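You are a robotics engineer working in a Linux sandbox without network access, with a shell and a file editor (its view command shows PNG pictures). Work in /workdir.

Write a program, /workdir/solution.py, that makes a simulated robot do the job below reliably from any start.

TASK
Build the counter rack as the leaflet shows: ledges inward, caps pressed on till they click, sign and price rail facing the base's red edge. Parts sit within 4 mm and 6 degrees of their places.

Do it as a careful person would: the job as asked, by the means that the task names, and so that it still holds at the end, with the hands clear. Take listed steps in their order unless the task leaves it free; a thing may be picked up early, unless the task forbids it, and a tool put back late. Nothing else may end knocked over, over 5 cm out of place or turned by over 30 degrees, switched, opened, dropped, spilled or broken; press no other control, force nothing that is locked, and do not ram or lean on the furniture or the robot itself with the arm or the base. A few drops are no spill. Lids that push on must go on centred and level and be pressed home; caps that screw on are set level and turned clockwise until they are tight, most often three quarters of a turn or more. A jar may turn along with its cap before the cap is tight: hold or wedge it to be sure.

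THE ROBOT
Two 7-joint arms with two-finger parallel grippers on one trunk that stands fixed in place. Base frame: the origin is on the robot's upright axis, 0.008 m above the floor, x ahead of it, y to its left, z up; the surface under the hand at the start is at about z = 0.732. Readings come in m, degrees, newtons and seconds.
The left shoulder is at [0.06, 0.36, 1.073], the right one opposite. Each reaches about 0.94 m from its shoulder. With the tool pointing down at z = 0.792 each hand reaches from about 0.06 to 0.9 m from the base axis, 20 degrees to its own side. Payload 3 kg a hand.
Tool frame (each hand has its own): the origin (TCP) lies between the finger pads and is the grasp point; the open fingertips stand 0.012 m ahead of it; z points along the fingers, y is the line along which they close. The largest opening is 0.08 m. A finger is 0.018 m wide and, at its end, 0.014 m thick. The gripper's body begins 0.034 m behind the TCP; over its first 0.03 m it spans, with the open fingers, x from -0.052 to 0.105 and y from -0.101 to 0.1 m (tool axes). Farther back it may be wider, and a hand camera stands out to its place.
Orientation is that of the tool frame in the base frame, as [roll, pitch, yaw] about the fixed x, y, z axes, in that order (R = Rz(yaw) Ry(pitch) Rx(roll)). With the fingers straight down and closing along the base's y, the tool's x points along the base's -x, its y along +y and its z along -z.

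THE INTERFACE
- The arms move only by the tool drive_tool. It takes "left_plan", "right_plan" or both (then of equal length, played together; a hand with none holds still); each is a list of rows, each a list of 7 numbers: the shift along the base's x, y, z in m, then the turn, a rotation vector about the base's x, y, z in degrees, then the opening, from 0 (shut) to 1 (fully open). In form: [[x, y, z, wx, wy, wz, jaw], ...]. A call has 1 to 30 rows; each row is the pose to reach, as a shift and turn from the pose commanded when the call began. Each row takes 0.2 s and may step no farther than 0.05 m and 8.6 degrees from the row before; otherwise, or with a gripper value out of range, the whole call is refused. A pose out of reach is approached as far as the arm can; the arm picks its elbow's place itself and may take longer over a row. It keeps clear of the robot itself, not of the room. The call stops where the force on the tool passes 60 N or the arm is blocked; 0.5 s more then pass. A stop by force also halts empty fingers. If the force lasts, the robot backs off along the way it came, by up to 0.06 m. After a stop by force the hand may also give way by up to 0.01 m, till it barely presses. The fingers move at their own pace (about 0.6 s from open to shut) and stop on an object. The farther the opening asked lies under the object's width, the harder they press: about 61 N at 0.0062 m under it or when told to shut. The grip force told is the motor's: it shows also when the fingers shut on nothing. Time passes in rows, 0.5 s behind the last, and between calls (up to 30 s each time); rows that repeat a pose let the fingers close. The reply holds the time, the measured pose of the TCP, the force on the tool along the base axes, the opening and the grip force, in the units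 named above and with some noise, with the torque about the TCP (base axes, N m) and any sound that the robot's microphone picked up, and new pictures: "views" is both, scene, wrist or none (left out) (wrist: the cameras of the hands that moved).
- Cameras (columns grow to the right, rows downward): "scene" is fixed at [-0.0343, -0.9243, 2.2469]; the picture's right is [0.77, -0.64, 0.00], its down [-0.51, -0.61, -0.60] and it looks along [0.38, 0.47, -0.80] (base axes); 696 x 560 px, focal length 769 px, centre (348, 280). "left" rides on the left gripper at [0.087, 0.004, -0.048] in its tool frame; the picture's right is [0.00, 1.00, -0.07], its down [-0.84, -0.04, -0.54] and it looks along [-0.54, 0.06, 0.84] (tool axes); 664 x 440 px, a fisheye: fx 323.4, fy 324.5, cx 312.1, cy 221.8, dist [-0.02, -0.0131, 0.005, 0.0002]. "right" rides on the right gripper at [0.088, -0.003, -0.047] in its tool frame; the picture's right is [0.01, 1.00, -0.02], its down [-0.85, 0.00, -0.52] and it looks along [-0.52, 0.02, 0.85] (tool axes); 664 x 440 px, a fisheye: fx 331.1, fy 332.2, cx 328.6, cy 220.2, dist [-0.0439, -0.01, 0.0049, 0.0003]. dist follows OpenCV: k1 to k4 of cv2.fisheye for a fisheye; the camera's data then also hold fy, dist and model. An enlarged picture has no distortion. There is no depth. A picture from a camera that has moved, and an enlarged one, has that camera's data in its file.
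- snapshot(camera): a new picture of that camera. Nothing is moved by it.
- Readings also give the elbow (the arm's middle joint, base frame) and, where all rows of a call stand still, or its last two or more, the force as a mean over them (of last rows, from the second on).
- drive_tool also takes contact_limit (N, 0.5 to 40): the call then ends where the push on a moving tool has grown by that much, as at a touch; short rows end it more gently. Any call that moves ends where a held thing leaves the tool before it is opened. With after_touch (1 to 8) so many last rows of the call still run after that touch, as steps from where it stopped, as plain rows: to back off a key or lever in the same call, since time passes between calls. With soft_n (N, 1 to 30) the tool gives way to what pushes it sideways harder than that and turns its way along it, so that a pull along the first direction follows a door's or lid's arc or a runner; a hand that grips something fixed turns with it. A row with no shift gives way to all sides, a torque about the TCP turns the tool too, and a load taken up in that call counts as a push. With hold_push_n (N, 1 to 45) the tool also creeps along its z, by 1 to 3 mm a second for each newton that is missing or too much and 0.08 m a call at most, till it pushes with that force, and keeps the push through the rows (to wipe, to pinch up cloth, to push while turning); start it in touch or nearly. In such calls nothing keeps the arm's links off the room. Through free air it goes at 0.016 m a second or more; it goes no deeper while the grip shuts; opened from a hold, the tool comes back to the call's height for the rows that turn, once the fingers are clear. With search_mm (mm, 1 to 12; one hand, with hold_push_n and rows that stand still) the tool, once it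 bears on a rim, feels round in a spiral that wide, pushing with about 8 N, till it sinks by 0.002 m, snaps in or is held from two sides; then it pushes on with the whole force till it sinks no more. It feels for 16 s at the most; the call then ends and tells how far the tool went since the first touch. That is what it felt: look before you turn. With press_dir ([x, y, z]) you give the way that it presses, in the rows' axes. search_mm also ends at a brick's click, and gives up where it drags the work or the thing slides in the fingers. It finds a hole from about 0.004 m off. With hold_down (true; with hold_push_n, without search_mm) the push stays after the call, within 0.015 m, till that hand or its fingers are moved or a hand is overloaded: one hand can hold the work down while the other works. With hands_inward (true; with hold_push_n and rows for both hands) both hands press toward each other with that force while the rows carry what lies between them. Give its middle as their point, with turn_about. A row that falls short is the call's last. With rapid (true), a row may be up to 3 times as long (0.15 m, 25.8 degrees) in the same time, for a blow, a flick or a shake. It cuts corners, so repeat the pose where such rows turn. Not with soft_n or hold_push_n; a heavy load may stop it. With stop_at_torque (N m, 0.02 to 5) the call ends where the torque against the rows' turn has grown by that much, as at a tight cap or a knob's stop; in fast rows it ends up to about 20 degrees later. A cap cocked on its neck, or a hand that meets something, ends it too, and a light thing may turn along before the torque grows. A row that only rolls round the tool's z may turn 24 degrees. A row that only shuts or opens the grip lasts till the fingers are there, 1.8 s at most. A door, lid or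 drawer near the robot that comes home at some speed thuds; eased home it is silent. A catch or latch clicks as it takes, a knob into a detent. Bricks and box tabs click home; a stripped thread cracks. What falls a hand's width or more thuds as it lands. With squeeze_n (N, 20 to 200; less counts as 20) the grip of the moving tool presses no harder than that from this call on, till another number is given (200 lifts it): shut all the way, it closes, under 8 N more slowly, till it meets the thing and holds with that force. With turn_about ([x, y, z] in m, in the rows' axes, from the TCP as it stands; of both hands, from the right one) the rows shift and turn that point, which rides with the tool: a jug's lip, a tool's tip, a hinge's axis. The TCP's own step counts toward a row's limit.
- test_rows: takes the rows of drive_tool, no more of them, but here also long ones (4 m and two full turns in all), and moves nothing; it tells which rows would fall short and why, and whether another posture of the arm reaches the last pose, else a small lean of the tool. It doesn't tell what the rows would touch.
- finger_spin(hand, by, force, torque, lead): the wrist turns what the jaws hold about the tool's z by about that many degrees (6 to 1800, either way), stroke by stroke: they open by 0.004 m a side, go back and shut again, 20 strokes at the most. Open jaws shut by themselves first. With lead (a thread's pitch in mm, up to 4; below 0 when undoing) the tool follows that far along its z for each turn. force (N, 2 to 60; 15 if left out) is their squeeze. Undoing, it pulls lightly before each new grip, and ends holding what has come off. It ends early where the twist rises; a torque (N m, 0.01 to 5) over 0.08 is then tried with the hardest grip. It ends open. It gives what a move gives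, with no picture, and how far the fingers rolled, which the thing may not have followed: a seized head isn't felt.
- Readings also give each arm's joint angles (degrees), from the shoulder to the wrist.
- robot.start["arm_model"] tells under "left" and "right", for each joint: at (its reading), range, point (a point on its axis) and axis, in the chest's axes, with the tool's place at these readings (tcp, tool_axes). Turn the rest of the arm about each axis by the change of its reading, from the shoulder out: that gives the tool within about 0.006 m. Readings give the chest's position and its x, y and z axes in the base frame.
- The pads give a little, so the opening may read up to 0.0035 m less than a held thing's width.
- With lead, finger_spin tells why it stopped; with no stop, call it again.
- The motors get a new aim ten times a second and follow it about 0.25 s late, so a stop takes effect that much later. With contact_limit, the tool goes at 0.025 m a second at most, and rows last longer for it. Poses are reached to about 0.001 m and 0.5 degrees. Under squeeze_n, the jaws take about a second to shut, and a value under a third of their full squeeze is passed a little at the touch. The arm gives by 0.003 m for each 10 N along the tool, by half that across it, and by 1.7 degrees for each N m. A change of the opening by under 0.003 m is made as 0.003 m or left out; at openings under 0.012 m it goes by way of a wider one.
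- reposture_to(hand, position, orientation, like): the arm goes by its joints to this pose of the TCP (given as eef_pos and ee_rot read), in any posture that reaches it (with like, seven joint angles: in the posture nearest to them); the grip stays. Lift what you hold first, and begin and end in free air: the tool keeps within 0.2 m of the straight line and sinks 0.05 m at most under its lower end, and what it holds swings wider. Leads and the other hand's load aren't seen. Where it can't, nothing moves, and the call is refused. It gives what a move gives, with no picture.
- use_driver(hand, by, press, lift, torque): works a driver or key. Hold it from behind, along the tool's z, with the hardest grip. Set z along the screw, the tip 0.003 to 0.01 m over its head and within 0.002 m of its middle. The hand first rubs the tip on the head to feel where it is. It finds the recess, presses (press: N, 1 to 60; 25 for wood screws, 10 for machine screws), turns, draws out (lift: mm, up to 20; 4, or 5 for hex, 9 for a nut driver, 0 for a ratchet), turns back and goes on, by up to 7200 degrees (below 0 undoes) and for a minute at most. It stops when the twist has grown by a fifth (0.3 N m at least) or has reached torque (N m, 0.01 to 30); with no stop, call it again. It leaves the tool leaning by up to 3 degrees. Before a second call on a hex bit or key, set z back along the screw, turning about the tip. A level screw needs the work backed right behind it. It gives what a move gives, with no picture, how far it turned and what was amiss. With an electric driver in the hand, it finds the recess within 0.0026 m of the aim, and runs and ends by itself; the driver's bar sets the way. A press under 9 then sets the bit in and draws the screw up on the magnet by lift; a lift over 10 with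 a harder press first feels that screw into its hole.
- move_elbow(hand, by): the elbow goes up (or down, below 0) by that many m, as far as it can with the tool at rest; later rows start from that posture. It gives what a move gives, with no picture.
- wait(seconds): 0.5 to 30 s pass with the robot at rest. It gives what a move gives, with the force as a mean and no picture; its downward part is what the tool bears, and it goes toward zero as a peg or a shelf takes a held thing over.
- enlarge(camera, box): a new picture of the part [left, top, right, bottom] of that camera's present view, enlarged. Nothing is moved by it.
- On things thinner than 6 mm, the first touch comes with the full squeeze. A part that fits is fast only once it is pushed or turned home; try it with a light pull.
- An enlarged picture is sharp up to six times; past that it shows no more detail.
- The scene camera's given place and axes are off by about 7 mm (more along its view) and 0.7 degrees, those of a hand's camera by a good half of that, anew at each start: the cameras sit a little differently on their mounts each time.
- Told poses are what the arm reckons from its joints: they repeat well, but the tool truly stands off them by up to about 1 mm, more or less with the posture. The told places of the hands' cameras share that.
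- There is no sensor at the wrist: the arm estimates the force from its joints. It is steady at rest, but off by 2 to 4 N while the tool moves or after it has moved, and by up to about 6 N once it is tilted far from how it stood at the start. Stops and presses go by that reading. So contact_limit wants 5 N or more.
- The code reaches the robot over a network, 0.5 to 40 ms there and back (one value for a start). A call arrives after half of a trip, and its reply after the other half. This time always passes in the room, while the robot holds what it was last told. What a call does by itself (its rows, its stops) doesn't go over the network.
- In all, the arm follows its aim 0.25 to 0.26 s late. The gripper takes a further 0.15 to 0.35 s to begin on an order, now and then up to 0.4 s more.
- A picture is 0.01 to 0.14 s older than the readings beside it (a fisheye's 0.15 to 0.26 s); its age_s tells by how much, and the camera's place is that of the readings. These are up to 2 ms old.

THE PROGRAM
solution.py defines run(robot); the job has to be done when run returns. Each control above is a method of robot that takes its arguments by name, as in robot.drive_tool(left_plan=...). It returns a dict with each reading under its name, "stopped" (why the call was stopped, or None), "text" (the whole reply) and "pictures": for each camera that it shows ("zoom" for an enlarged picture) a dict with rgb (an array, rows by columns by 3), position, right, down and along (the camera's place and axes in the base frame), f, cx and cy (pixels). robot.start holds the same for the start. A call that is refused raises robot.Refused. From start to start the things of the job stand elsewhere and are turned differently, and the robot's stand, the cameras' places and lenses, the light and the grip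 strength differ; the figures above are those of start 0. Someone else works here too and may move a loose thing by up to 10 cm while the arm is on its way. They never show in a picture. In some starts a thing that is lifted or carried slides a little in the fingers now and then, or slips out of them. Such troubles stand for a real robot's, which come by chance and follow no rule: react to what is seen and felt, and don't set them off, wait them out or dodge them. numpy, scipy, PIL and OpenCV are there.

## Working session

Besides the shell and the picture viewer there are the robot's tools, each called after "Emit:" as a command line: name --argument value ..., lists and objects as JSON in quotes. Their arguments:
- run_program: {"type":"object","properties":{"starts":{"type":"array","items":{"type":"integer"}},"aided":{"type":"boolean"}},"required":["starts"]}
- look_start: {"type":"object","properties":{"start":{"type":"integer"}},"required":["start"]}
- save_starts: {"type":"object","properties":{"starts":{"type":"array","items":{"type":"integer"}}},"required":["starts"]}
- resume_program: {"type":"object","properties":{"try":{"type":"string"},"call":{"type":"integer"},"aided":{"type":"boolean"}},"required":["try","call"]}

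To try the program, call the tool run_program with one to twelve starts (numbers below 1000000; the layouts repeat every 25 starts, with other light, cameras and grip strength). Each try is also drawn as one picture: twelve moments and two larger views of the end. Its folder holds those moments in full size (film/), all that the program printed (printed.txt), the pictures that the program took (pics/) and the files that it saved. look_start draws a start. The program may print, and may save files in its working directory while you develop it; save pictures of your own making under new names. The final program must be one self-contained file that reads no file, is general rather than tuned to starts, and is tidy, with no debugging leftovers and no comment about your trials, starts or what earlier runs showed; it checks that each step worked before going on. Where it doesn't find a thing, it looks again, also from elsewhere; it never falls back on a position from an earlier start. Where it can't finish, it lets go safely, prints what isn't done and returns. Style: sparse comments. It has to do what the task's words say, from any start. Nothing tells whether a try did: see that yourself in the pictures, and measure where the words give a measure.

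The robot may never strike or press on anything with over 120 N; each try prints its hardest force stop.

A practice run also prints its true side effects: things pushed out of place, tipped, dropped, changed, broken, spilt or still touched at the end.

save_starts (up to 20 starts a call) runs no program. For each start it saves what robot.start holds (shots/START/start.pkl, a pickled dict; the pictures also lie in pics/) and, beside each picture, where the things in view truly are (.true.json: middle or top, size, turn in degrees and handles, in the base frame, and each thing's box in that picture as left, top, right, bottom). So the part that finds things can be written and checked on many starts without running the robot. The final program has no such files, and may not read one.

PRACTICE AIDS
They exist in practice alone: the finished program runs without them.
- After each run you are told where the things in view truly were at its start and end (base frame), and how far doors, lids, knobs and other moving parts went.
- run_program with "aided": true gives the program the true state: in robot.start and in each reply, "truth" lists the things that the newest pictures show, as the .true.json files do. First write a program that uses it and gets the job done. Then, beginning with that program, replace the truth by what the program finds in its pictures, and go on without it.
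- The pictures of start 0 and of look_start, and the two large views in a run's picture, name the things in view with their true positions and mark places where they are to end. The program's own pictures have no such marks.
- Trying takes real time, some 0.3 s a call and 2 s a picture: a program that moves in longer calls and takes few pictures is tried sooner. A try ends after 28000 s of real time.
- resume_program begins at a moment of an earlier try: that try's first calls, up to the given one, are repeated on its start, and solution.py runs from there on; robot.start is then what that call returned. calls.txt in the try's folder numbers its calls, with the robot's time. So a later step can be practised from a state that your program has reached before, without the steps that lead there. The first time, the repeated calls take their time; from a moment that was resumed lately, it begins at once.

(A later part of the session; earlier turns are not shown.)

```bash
        print('   track %.2f %.2f'%(worth,support([far],self.rack.things[:5],self.things)),(self.rack.base.pose-before)[:2,3]*1e3,round(apart(self.rack.base.pose,before)[1],2),round(apart(aim,far.pose)[1],2))
        if max(worth, support([far], self.rack.things[:5], self.things)) < CLEAR:
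            raise Trouble("the rack has moved")
        self.rack.take_up_play([near, far], self.things)
        self.check_grip(arm, [near, far])

    def insert(self, arm, seat, symmetry, passed):
        """Brings the held thing along the seat's way, lining it up before each narrow place."""
        for k in range(len(seat.steps) - 1):
            if k == 0 or seat.steps[k][0] == seat.steps[k - 1][0]:
                self.line_up(arm)
                if not best_grasp(Station(self.room(), arm, [arm.hold], seat.way(symmetry), leeway=1.5 * MM))[1]:
                    raise Trouble(f"the {seat.name} has shifted in the fingers")
                arm.go(self.bring(arm, seat, symmetry, k))
                arm.trim()
            passed.append(self.bring(arm, seat, symmetry, k))
            goal = self.bring(arm, seat, symmetry, k + 1)
            touches = sum(1 for _ in itertools.takewhile(bool, (arm.feel(goal) and apart(arm.pose, goal)[0] > 2.5 * MM for _ in range(2))))
            D=inv(seat.way(symmetry)[k+1])@arm.held.pose;print('   leg',k,touches,D[:3,3]*1e3,np.degrees(rotvec(D[:3,:3])),arm.force)
            if touches == 2:
                raise Trouble(f"the {seat.name} does not go in")

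    def press_home(self, arm):
        """Presses down, harder and harder, till a click is heard."""
        top = arm.aim
        while not arm.heard_click and arm.force[2] < 48 and (top - arm.pose)[2, 3] < 5 * MM and apart(top, arm.aim)[0] < 0.04:
            if arm.drive([raised(arm.aim, -2.5 * MM)]):
                break
        print('   pressed',arm.heard_click,arm.force,(top-arm.pose)[2,3]*1e3)
        arm.go(top, step=6 * MM)
        return arm.heard_click

    def press_with_tips(self, arm, cap):
        tool = pose(arm.aim[:3, :3], cap.frame(z=16)[:3, 3]) @ shift(z=-12 * MM)
        arm.set_jaw(0.0)
        arm.go(raised(tool, 0.012))
        arm.feel(tool, step=2 * MM)
        self.press_home(arm)
        arm.go(raised(tool, 0.04))
        arm.open_wide()

    def mount(self, arm, seat, symmetry):
        thing, passed = arm.held, []
        self.travel(arm, self.bring(arm, seat, symmetry, 0))
        arm.heard = ""
        try:
            self.insert(arm, seat, symmetry, passed)
            if thing.kind is CAP:
                self.press_home(arm)
            arm.let_go()
        finally:
            arm.go(*passed[::-1], step=0.012)
        seat.thing, thing.pose = thing, seat.place() @ symmetry
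        if thing.kind is CAP and not arm.heard_click:
            self.press_with_tips(arm, thing)
        near, far = self.watch(arm, self.rack.corners)
        self.rack.register(far, self.things)
        if not self.check_seat([near, far], seat) and not self.check_seat(self.check_rack(3), seat):
            seat.thing, thing.lost = None, True
            raise Trouble(f"the {seat.name} does not sit right")

    def meeting_spots(self):
        """Points in the air over the bench for passing things, each with a cost."""
        base, spots = self.rack.base, []
        for x, y, z in itertools.product((0.56, 0.64), (-0.24, -0.12, 0, 0.12, 0.24), (0.2, 0.33)):
            spot = np.array([x, y, self.bench.level + z])
            over_rack = np.all(np.abs(base.local(spot)[:2]) < (0.14, 0.19))
            if self.bench.margin(spot) > 0.05 and (z > 0.3 or not over_rack):
                spots.append((spot, over_rack + z))
        return spots

    def plan_passing(self, giver, hold, seats):
        """Cost, the other hand's grasp and where they can meet; a grasp that can mount the thing comes first."""
        taker = self.other(giver)
        grasps = [grasp for grasp in grasps_for(seats[0].kind, self.scale) if np.allclose(grasp.tool, inv(grasp.grip))]
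        meeting = Meeting(self.meeting_spots(), giver, hold, taker, grasps)
        cost, grasp = min((best_grasp(target, meeting) for target, _, _ in self.targets(taker, grasps, seats)), key=first)
        if not grasp:
            cost, grasp = best_grasp(meeting)
            cost += 10
        return cost, grasp, meeting

    def pass_over(self, giver, seats):
        taker, thing, room = self.other(giver), giver.held, self.room()
        _, grasp, meeting = self.plan_passing(giver, giver.hold, seats)
        for _, place in meeting.ranked(grasp) if grasp else []:
            tools = place @ inv(giver.grip), place @ grasp.tool
            if (room.arm_gap(giver, tools[0]) >= AMPLE and room.arm_gap(taker, tools[1]) >= AMPLE
                    and Room(giver.limbs(tools[0])).hand_gap(taker, tools[1]) >= AMPLE
                    and Room(taker.limbs(tools[1])).hand_gap(giver, tools[0]) >= AMPLE):
                break
        else:
            raise Trouble(f"the hands can't pass a {thing.kind.name}")
        print('pass',place[:3,3],tools[0][:3,2],tools[1][:3,2],grasp.tool[:3,3]*1e3)
        self.park(taker)
        self.follow(giver, tools[0])
        taker.jaw = opening(grasp.width, True)
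        self.follow(taker, tools[1] @ shift(z=-0.05))
        self.check_grip(giver, self.look_together(giver, thing.corners), rolled=True)
        tool = thing.pose @ grasp.tool
        taker.go(tool @ shift(z=-0.03))
        taker.trim()
        if not taker.feel(tool) or apart(taker.pose, tool)[0] < 3 * MM:
            taker.set_jaw(0.0)
        print('   width %.1f %.1f'%(taker.width*1e3,grasp.width*1e3),taker.force)
        leaver = taker
        if not taker.jaw and abs(taker.width - grasp.width) < 3 * MM:
            taker.take_hold(thing, grasp)
            leaver = giver
        leaver.let_go()
        leaver.go(leaver.aim @ shift(z=-0.05), step=0.012)
        self.park(leaver)
        if leaver is taker:
            raise Trouble(f"the other hand missed the {thing.kind.name}")

    def free_places(self, thing, attitude, keep_clear=(), clearance=0.021):
        """Poses for the thing on bare bench, those close to other things and to the thing itself first."""
        chart = Chart(*IN_REACH, 2 * MM)
        free = np.ones(chart.shape, np.uint8)
        for points in [*keep_clear, *(other.corners for other in self.besides(thing))]:
            cv2.fillConvexPoly(free, cv2.convexHull(np.int32(chart.pixel(points).round())), 0)
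        space = ndimage.distance_transform_edt(np.pad(free, 1))[1:-1, 1:-1] * chart.step
        space = np.float32(np.minimum(space, self.bench.margin(chart.xy)))
        spots, places = chart.xy[::4, ::4][space[::4, ::4] > clearance], []
        for yaw in range(0, 360, 15):
            T = turn(EZ, yaw) @ pose(attitude)
            outline = thing.moved(T).world(np.vstack([thing.kind.skin[::25], thing.kind.corners]))
            gaps = sample(space, chart.pixel(spots[:, None] + outline[:, :2]))
            cost = 6 * gaps.mean(1) + np.linalg.norm(spots - thing.pose[:2, 3], axis=1) + 3e-4 * apart(T, thing.pose)[1]
            places += [(cost[k], shift(*spots[k], self.bench.level - outline[:, 2].min()) @ T)
                       for k in np.flatnonzero(gaps.min(1) > clearance)]
        return [place for _, place in sorted(places, key=first)]

    def set_down(self, arm, place):
        thing = arm.held
        self.travel(arm, raised(place, 0.04) @ inv(arm.grip))
        self.check_grip(arm, [self.glance(arm, thing.corners)])
        arm.feel(raised(place, 6 * MM) @ inv(arm.grip), step=5 * MM)
        arm.feel(raised(place, -0.5 * MM) @ inv(arm.grip), step=2 * MM)
        arm.let_go()
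        arm.go(raised(arm.aim, 0.04), step=0.012)
        thing.pose = place
        if not self.confirm([self.glance(arm, thing.corners)], thing):
            thing.lost = True
            raise Trouble(f"a {thing.kind.name} did not stay as it was set down")
E
cat > src/j_job.py <<'E'


# ---------------------------------------------------------------- the job

def footprint(points):
    return cv2.convexHull(np.float32(points[:, :2] / MM))


def cross(a, b):
    return cv2.intersectConvexConvex(a, b)[0] > 0


class Job(Fitter):
    def __init__(self, robot):
        super().__init__(robot)
        self.site = None

    def put_aside(self, thing, keep_clear, obstacles=()):
        """Moves a thing to bare bench from where the same hand can take it again."""
        room = self.room(thing, parts=obstacles)
        grasps = grasps_for(thing.kind, self.scale) if tilt_of(thing.pose) < 20 else lying_grasps(thing)
        attitude = max(thing.kind.resting_poses(), key=lambda T: T[2, :3] @ thing.pose[2, :3])[:3, :3]
        places = self.free_places(thing, attitude, keep_clear)
        for arm in self.arms[::1 if thing.kind in (BOARD, RAIL, SIGN) else -1]:
            _, grasp = best_grasp(self.source(arm, thing, grasps))
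            for reach, place in itertools.product((0.7, 0.77), places if grasp else []):
                if np.linalg.norm(place[:2, 3] - arm.shoulder[:2]) < reach:
                    if best_grasp(Station(room, arm, [grasp], [raised(place, 0.04), place]))[0] < grasp.cost + 3:
                        print('aside',thing.kind.name,arm.hand,thing.pose[:2,3],place[:2,3])
                        self.take(arm, thing, grasp)
                        return self.set_down(arm, place)
        raise Trouble(f"there is no room to put a {thing.kind.name} aside")

    def remoteness(self, centre):
        """What it costs the hands to build the rack there."""
        return sum((max(0, np.linalg.norm((centre - arm.shoulder)[:2]) - easy) / 0.02) ** 2
                   for arm, easy in zip(self.arms, (0.72, 0.685)))

    def plan_site(self):
        """Where to slide the base so that both hands reach it: its poses on the way and the ground it covers."""
        base, best = self.rack.base, (np.inf,)
        outline = base.world(box(0.103, 0.148, 0.0))
        others = [(thing.kind, footprint(thing.corners)) for thing in self.besides(*self.rack.things)]
        for x, y, bent in itertools.product(np.arange(0.56, 0.75, 0.005), np.arange(-0.12, 0.15, 0.005), (0, 1)):
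            move = np.append((x, y) - base.pose[:2, 3], 0)
            cost = self.remoteness(base.pose[:3, 3] + move) + np.linalg.norm(move) + 2 * abs(move[1]) + 0.1 * bent
            if cost < best[0] and self.bench.margin(outline + move).min() > 0:
                moves = [0 * move, move * (1, 1 - bent, 1), move]
                ground = [np.vstack([base.corners + a, outline + b]) for a, b in zip(moves, moves[1:])]
                cost += sum({LONG: 1, SHORT: 1, CAP: 0.7, BOARD: 3}.get(kind, np.inf) for kind, hull in others
                            if any(cross(hull, footprint(points)) for points in ground))
                if cost < best[0]:
                    best = cost, [pose(at=m) @ base.pose for m in moves], ground
        if best[0] == np.inf:
            raise Trouble("the base can't be brought within reach")
        return best[1:]

    def slide_base(self, way):
        base, room = self.rack.base, self.room(*self.rack.things)
        for arm in self.arms:
            grasps = [grasp for grasp in grasps_for(BASE, self.scale) if arm.side * base.pose[1, :3] @ grasp.tool[:3, 3] > 0]
            _, grasp = best_grasp(self.source(arm, base, grasps), Station(room, arm, grasps, way))
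            if grasp:
                self.seize(arm, base, grasp)
        stops = [raised(way[0], 4 * MM), *(raised(T, 4 * MM) for T in way[1:]), way[-1]]
        moves = filled_in([way[0], *stops], 7 * MM) @ inv(way[0])
        holders = [arm for arm in self.arms if not arm.jaw]
        base.lost = True
        if not holders or drive_arms(self.robot, {arm: moves @ arm.aim for arm in holders}):
            raise Trouble("the base does not slide")
        base.lost = False
        for thing in self.rack.things:
            thing.pose = moves[-1] @ thing.pose
        for arm in holders:
            arm.let_go()
            arm.go(raised(arm.aim, 0.04))
            arm.lookout = None
        self.check_rack()

    def prepare_site(self):
        """Clears the base's way and the space round it, and slides it within reach of both hands."""
        base = self.rack.base
        way, ground = self.plan_site()
        built = finished_rack(base.moved(way[-1])).things[:-2]
        print('base',base.pose[:2,3],[T[:2,3] for T in way[1:]],round(self.remoteness(way[-1][:3,3]),1))
        in_way = [thing for thing in self.loose if any(cross(footprint(thing.corners), footprint(k)) for k in ground)
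                  or self.shut_in(thing, built)]
        for thing in sorted(in_way, key=lambda thing: (-thing.radius, thing.centre[1])):
            self.put_aside(thing, [*ground, built[0].world(box(0.11, 0.17, 0.0))], built)
        self.slide_base(way)
        if apart(base.pose, way[-1])[0] < 0.012:
            self.site = base.pose

    def shut_in(self, thing, built):
        """Whether the rack would stand too close to the thing to take it."""
        if np.linalg.norm(thing.centre - built[0].centre) > 0.35:
            return False
        arm, grasps = self.nearer_arm(thing.centre), grasps_for(thing.kind, self.scale)
        costs = [best_grasp(Station(self.room(self.rack.base, parts=parts), arm, grasps,
                                    [raised(thing.pose, 0.04), thing.pose], squared=False))[0] for parts in ([], built)]
        return costs[1] > costs[0] + 1.2

    def choose(self, seats):
        """The next part to take, and how: arm, thing, grasp and the seats that it is meant for."""
        things, plans = [thing for thing in self.loose if thing.kind is seats[0].kind], {}
        if not things:
            raise Trouble(f"there is no {seats[0].kind.name} in sight")
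        for arm in self.arms:
            sources = [self.source(arm, thing) for thing in things]
            for target, seat, _ in self.targets(arm, sources[0].grasps, seats):
                for i, source in enumerate(sources):
                    cost, grasp = best_grasp(target, source)
                    if cost < plans.get((i, seats.index(seat)), [np.inf])[0]:
                        plans[i, seats.index(seat)] = cost, arm, things[i], grasp, [seat]
        costs = [[plans.get((i, j), [99])[0] for j in range(len(seats))] for i in range(len(things))]
        print('   costs',np.round(costs,1).tolist())
        chosen = [plans[pair] for pair in zip(*linear_sum_assignment(costs)) if pair in plans and plans[pair][0] < 9]
        if chosen:
            return min(chosen, key=lambda plan: np.linalg.norm(plan[2].centre - plan[1].shoulder))[1:]
        plans = [plan for arm in self.arms for thing in things for plan in self.indirect_plans(arm, thing, seats)]
        if not plans:
            raise Trouble(f"no hand can take a {seats[0].kind.name}")
        return *min(plans, key=first)[1:], seats

    def indirect_plans(self, arm, thing, seats):
        """Ways to take a thing that has to change its grip before it can be mounted."""
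        cost, grasp = best_grasp(self.source(arm, thing))
        if grasp and tilt_of(thing.pose) < 50:
            yield cost, arm, thing, grasp
        elif grasps := lying_grasps(thing):
            source = self.source(arm, thing, grasps)
            costs = [(grasp.cost + source.effort[k] + source.crowding(k), grasp)
                     for k, grasp in enumerate(grasps) if source.effort[k] < np.inf]
            for cost, grasp in sorted(costs, key=first)[:40]:
                if cost < np.inf:
                    yield cost + min(self.plan_passing(arm, grasp, seats)[0], 30), arm, thing, grasp

    def change_grip(self, arm, seats):
        """Stands the held thing on the bench to take it anew, or else passes it to the other hand."""
        thing, room = arm.held, self.room()
        if any(best_grasp(target)[0] < 7 for target, _, _ in self.targets(arm, grasps_for(thing.kind, self.scale), seats)):
            for clearance in (0.06, 0.03, 0.021) if arm.grip[2, 2] < -0.6 else ():
                for place in self.free_places(thing, np.eye(3), [self.rack.base.world(box(0.19, 0.23, 0.0))], clearance):
                    if (np.linalg.norm(place[:2, 3] - arm.shoulder[:2]) < 0.68
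                            and best_grasp(Station(room, arm, [arm.hold], [raised(place, 0.04), place]))[1]):
                        print('regrasp',place[:2,3])
                        return self.set_down(arm, place)
        self.pass_over(arm, seats)

    def advance(self, seats):
        """Takes the next part, if none is held, and mounts it or changes the grip on it."""
        arm, meant = next((arm for arm in self.arms if arm.held), None), seats
        if not arm:
            arm, thing, grasp, meant = self.choose(seats)
            print(meant[0].name,arm.hand,thing.pose[:2,3],grasp.tool[:3,3]*1e3,grasp.tool[:3,2])
            self.take(arm, thing, grasp)
        cost, seat, symmetry = min(((best_grasp(target)[0], seat, symmetry) for target, seat, symmetry
                                    in self.targets(arm, [arm.hold], meant, 1.2 * MM)), key=first)
        if cost < np.inf:
            self.mount(arm, seat, symmetry)
        else:
            self.change_grip(arm, seats)

    def recover(self):
        for arm in self.arms:
            if not arm.held and not arm.jaw:
                arm.let_go()
        if self.lost:
            self.search()
        elif self.site is not None:
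            self.check_rack()

    def build(self):
        self.survey()
        setbacks = 0
        while seats := self.rack.open_seats():
            try:
                self.advance(seats) if self.site is not None else self.prepare_site()
            except Trouble as trouble:
                print('TROUBLE', trouble)
                setbacks += 1
                if setbacks > 8:
                    raise
                self.recover()
        views=self.check_rack(4)
        for seat in self.rack.seats: self.check_seat(views,seat)
        for arm in self.arms:
            self.park(arm)


def run(robot):
    Job(robot).build()
E
python3 - <<'E'
exec(open('dev/ed.py').read())
sub('a_core.py','def unit(v)','def first(items):\n    return items[0]\n\n\ndef unit(v)')
sub('b_fit.py','masses, first = [], [], [], [], [], 0','masses, offset = [], [], [], [], [], 0');sub('b_fit.py','first + pair','offset + pair');sub('b_fit.py','first += len','offset += len')
sub('c_fine.py','axes, first =','axes, row =');sub('c_fine.py','first:first + 13','row:row + 13')
sub('d_arm.py','for first in range(0, max','for row in range(0, max');sub('d_arm.py','first:first + 30','row:row + 30')
sub('e_plan.py','''    def ranked(self, k):
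        cost = self.cost + self.unease(self.taker, self.places @ inv(self.grasps[k].grip))''','''    def ranked(self, grasp):
        cost = self.cost + self.unease(self.taker, self.places @ inv(grasp.grip))''')
sub('e_plan.py','self.ranked(k)','self.ranked(grasp)')
sub('d_arm.py','self.held, self.grip, self.heard = None, np.eye(4), ""','self.held, self.grip, self.heard, self.lookout = None, np.eye(4), "", None')
sub('d_arm.py','        self.told = told\n','        self.told, self.reply = told, reply\n')
sub('d_arm.py','''    def rest_for(''','''    def open_wide(self):
        if not self.held and self.jaw < 0.08:
            self.set_jaw(0.08)

    def take_hold(self, thing, grasp):
        off = inv(self.pose) @ thing.pose @ grasp.tool
        self.held = thing
        self.grip = twist(np.append(off[:3, 3], rotvec(off[:3, :3])) * (1, 0, 1, 0, 1, 0)) @ grasp.grip

    def let_go(self):
        self.held = None
        self.set_jaw(opening(max(self.width, 5 * MM)))

    @property
    def hold(self):
        return Grasp(inv(self.grip), self.grip, self.width, 0)

    @property
    def heard_click(self):
        return bool(re.search("heard:.*(snap|click)", self.heard))

    def stands_at(self, T):
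        return T is not None and np.all(np.less(apart(self.aim, T), (0.01, 3)))

    def rest_for(''')
sub('d_arm.py','''        paces = [0.3, 0.7] + [1] * (n - 2) + [0.6, 0.25] if eased else [1] * n''','''        far = apart(A, B)[0] > 5 * MM or turned > 2
        paces = [0.3, 0.7] + [1] * (n - 2) + [0.6, 0.25] if eased and far else [1] * n''')
sub('dev/debug.py',"d=dict(v.__dict__,cache={},","d=dict(v.__dict__,cache={},blockers=[],")
sub('dev/debug.py',"    LOG.append(dict(view=d,","    VIEWS.append(v) if len(VIEWS)<20 else 0\n    LOG.append(dict(view=d,arms=[(a.pose,a.width) for a in j.arms],")
sub('dev/debug.py',"LOG=[];","LOG=[];VIEWS=[];")
sub('dev/debug.py',"    v=_look(self,*a,**k);j=JOB[0]\n","    v=_look(self,*a,**k);j=JOB[0]\n    if len(LOG)==20:\n        for e,w in zip(LOG,VIEWS): e['view'].update(pose=w.pose,eye=w.eye);w.cache={}\n")
sub('dev/debug.py',"'\\nreal %.0f cpu %.0f'%(time.time()-t0,time.process_time()-c0)","'\\nreal %.0f cpu %.0f mem %d'%(time.time()-t0,time.process_time()-c0,__import__('resource').getrusage(0).ru_maxrss/1024)")
E
cat > dev/dry.py <<'E'
# kinematic dry run of the planner: python3 dev/dry.py 0 26 2 ...
exec(open('dev/lib.py').read())
import builtins,os
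QUIET=('   width','   leg','   pressed')+(() if os.environ.get('V') else ('   costs',))
OUT=[]
def print(*a):
    if not str(a[0]).startswith(QUIET): OUT.append(' '.join(map(str,a)))
def drive_arms(robot,plans,**o):
    for a,p in plans.items():
        if len(p):
            q=[a.aim,*p];assert max(apart(A,B)[0] for A,B in zip(q,q[1:]))<.05 and max(apart(A,B)[1] for A,B in zip(q,q[1:]))<8.6
            a.aim=a.told=p[-1];ROWS[0]+=len(p)*.2+.5
        a.width=a.jaw or WIDTH[0]
    return None
ROWS=[0];WIDTH=[0]
Arm.rest_for=lambda s,*a:None
Arm.look=lambda s,*a:type('V',(),{})()
Arm.heard_click=True
Cell.look_together=lambda s,a,p:[0,0]
Cell.confirm=lambda *a:True
Cell.check_seat=lambda *a:True
Rack.track=lambda *a:1
Rack.register=Rack.take_up_play=Fitter.check_grip=lambda *a,**k:None
Fitter.line_up=lambda s,a:s.watch(a,None)
_seize=Fitter.seize
def seize(s,a,t,g): WIDTH[0]=g.width;_seize(s,a,t,g)
Fitter.seize=seize
_pp=Fitter.plan_passing
def pp(*a):
    r=_pp(*a)
    if r[1]: WIDTH[0]=r[1].width
    return r
Fitter.plan_passing=pp
def setup(s):
    f=f'data/{s}_lay.pkl'
    if not os.path.exists(f):
        V,z,_,_=data(s);T=things_of(s);base=T[0];stock=T+find_leaflet(V,base);P=[t for t in T if t.kind is POST]
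        stock.append(Thing(POST_STAND,upright(*np.mean([p.pose[:2,3] for p in P],0),z,yaw_of(P[0].pose)),base.scale))
        stock+=[Thing(POST_CUP if t.kind is POST else SIGN_STAND,t.pose,base.scale) for t in T if t.kind in(POST,RAIL,SIGN)]
        pickle.dump(([(t.kind.name,t.pose,t.scale,len(t.kind.skin)) for t in stock],z,find_bench(V,z,T[1:]).sides),open(f,'wb'))
    L,z,sides=pickle.load(open(f,'rb'));j=Job(Fake());j.stock=[Thing(kind_of(n,k),T,c) for n,T,c,k in L]
    j.bench=Bench(z,sides);j.scale=j.stock[0].scale;j.rack=Rack(j.stock[0]);j.survey=lambda:None
    return j
def plan_pic(j):
    ch=Chart((.35,-.9),(1.05,.7),2.5*MM);im=np.uint8(np.dstack([(j.bench.margin(ch.xy)>0)*90+130]*3))
    col={'red':(70,70,70),'pale':(255,255,255),'blue':(200,50,0),'orange':(0,120,255),'brown':(40,110,150),'black':(0,0,0),'green':(0,160,0),'yellow':(0,220,220),None:(170,170,170)}
    for t in sorted(j.things,key=lambda t:(t.kind.tint is not None,t.centre[2])): cv2.fillConvexPoly(im,cv2.convexHull(np.int32(ch.pixel(t.corners).round())),col[t.kind.tint])
    return im[::-1,::-1]
if __name__=='__main__' and sys.argv[0].endswith('dry.py'):
  for s in sys.argv[1:]:
    j=setup(s);OUT.clear();ROWS[0]=0;t0=time.time();a=plan_pic(j)
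    try:
        try: j.prepare_site()
        finally: cv2.imwrite(f'pics/dry{s}.png',np.hstack([a,plan_pic(j)]))
        if not os.environ.get('SITE'):
            while seats:=j.rack.open_seats():
                j.advance(seats);assert len(OUT)<120
    except Trouble as e: OUT.append('TROUBLE %s'%e)
    keep=[o for o in OUT if os.environ.get('V') or o.startswith(('base','TROU','pass','regr','sign'))]
    builtins.print('==',s,'cpu %.0f moves %.0f'%(time.time()-t0,ROWS[0]),'aside',[o.split()[1]+('L' if 'left' in o else '') for o in OUT if o.startswith('aside')],*keep,sep='\n' if os.environ.get('V') else ' ',flush=True)
E
export OMP_NUM_THREADS=1 OPENBLAS_NUM_THREADS=1; sh mk.sh && (timeout 560 python3 dev/dry.py 0 26 2 3 4 5 > /tmp/a 2>&1 & timeout 560 python3 dev/dry.py 6 7 8 9 10 11 > /tmp/b 2>&1; wait); cat /tmp/a /tmp/b
```

```text
== 0 cpu 19 moves 634 aside ['long', 'long'] base [ 0.76 -0.06] [array([ 0.67, -0.04]), array([ 0.67, -0.04])] 0.3 sign left [0.9  0.23] [-31.2   -2.39  69.6 ] [ 0.16  0.34 -0.93]
== 26 cpu 27 moves 623 aside ['long', 'long', 'short', 'cap'] base [0.76 0.09] [array([0.66, 0.02]), array([0.66, 0.02])] 1.6 TROUBLE no hand can take a price rail
== 2 cpu 20 moves 656 aside ['long', 'long', 'cap'] base [0.75 0.04] [array([0.66, 0.01]), array([0.66, 0.01])] 0.6 sign left [0.88 0.36] [ 1.2  -0.97 67.33] [-0.17  0.14 -0.98]
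== 3 cpu 27 moves 682 aside ['long', 'long', 'long', 'short'] base [0.78 0.05] [array([0.64, 0.05]), array([0.64, 0.03])] 0.1 sign left [0.87 0.35] [-9.82  0.97 68.79] [ 0.   -0.14 -0.99]
== 4 cpu 7 moves 222 aside ['long', 'long', 'cap'] base [0.76 0.05] [array([0.64, 0.02]), array([0.64, 0.02])] 0.2 TROUBLE the right arm has no clear way
== 5 cpu 22 moves 687 aside ['long', 'long', 'short', 'cap'] base [0.81 0.09] [array([0.64, 0.05]), array([0.64, 0.05])] 1.2 sign left [0.85 0.4 ] [-10.17  -0.49  71.05] [ 0.    0.07 -1.  ]
== 6 cpu 30 moves 683 aside ['long', 'long', 'long', 'short'] base [0.75 0.03] [array([0.64, 0.01]), array([0.64, 0.01])] 0.0 sign left [0.86 0.34] [-9.84 -0.97 68.91] [ 0.    0.14 -0.99]
== 7 cpu 19 moves 676 aside ['long', 'long', 'cap'] base [ 0.79 -0.03] [array([ 0.66, -0.02]), array([ 0.66, -0.02])] 0.0 sign left [0.92 0.28] [-37.51   2.85  67.13] [-0.16 -0.41 -0.9 ]
== 8 cpu 21 moves 639 aside ['long', 'long'] base [ 0.78 -0.03] [array([ 0.66, -0.03]), array([ 0.66, -0.03])] 0.0 sign left [0.91 0.22] [ 0.    2.39 65.82] [ 0.   -0.34 -0.94]
== 9 cpu 28 moves 691 aside ['long', 'long', 'long'] base [ 0.75 -0.01] [array([ 0.65, -0.01]), array([ 0.65, -0.01])] 0.0 regrasp [ 0.7  -0.53] regrasp [ 0.7  -0.53] sign left [0.91 0.33] [-10.2    2.39  70.82] [ 0.   -0.34 -0.94]
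== 10 cpu 21 moves 594 aside ['long', 'long'] base [ 0.76 -0.04] [array([ 0.65, -0.01]), array([ 0.65, -0.01])] 0.0 TROUBLE no hand can take a price rail
== 11 cpu 1 moves 0 aside [] TROUBLE the base can't be brought within reach
```

```bash
cd /workdir && wc -l src/*.py dev/*.py && ls
```

```text
   217 src/a_core.py
   347 src/b_fit.py
   197 src/c_find.py
   109 src/c_fine.py
   232 src/d_arm.py
   227 src/e_plan.py
   109 src/f_rack.py
   203 src/g_cell.py
   222 src/h_handle.py
   192 src/j_job.py
    42 dev/debug.py
    60 dev/dry.py
    18 dev/e1.py
    30 dev/e2.py
    21 dev/e3.py
    31 dev/e4.py
    18 dev/e5.py
     6 dev/ed.py
    47 dev/explib.py
    16 dev/lib.py
     8 dev/m0.py
    22 dev/m1.py
    32 dev/m2.py
    41 dev/m3.py
    70 dev/meas.py
    21 dev/t.py
    15 dev/t2.py
    26 dev/t_cal.py
     7 dev/tr.py
  2586 total
data
dev
mk.sh
mont.py
pics
runs
shots
solution.py
src
start0
```

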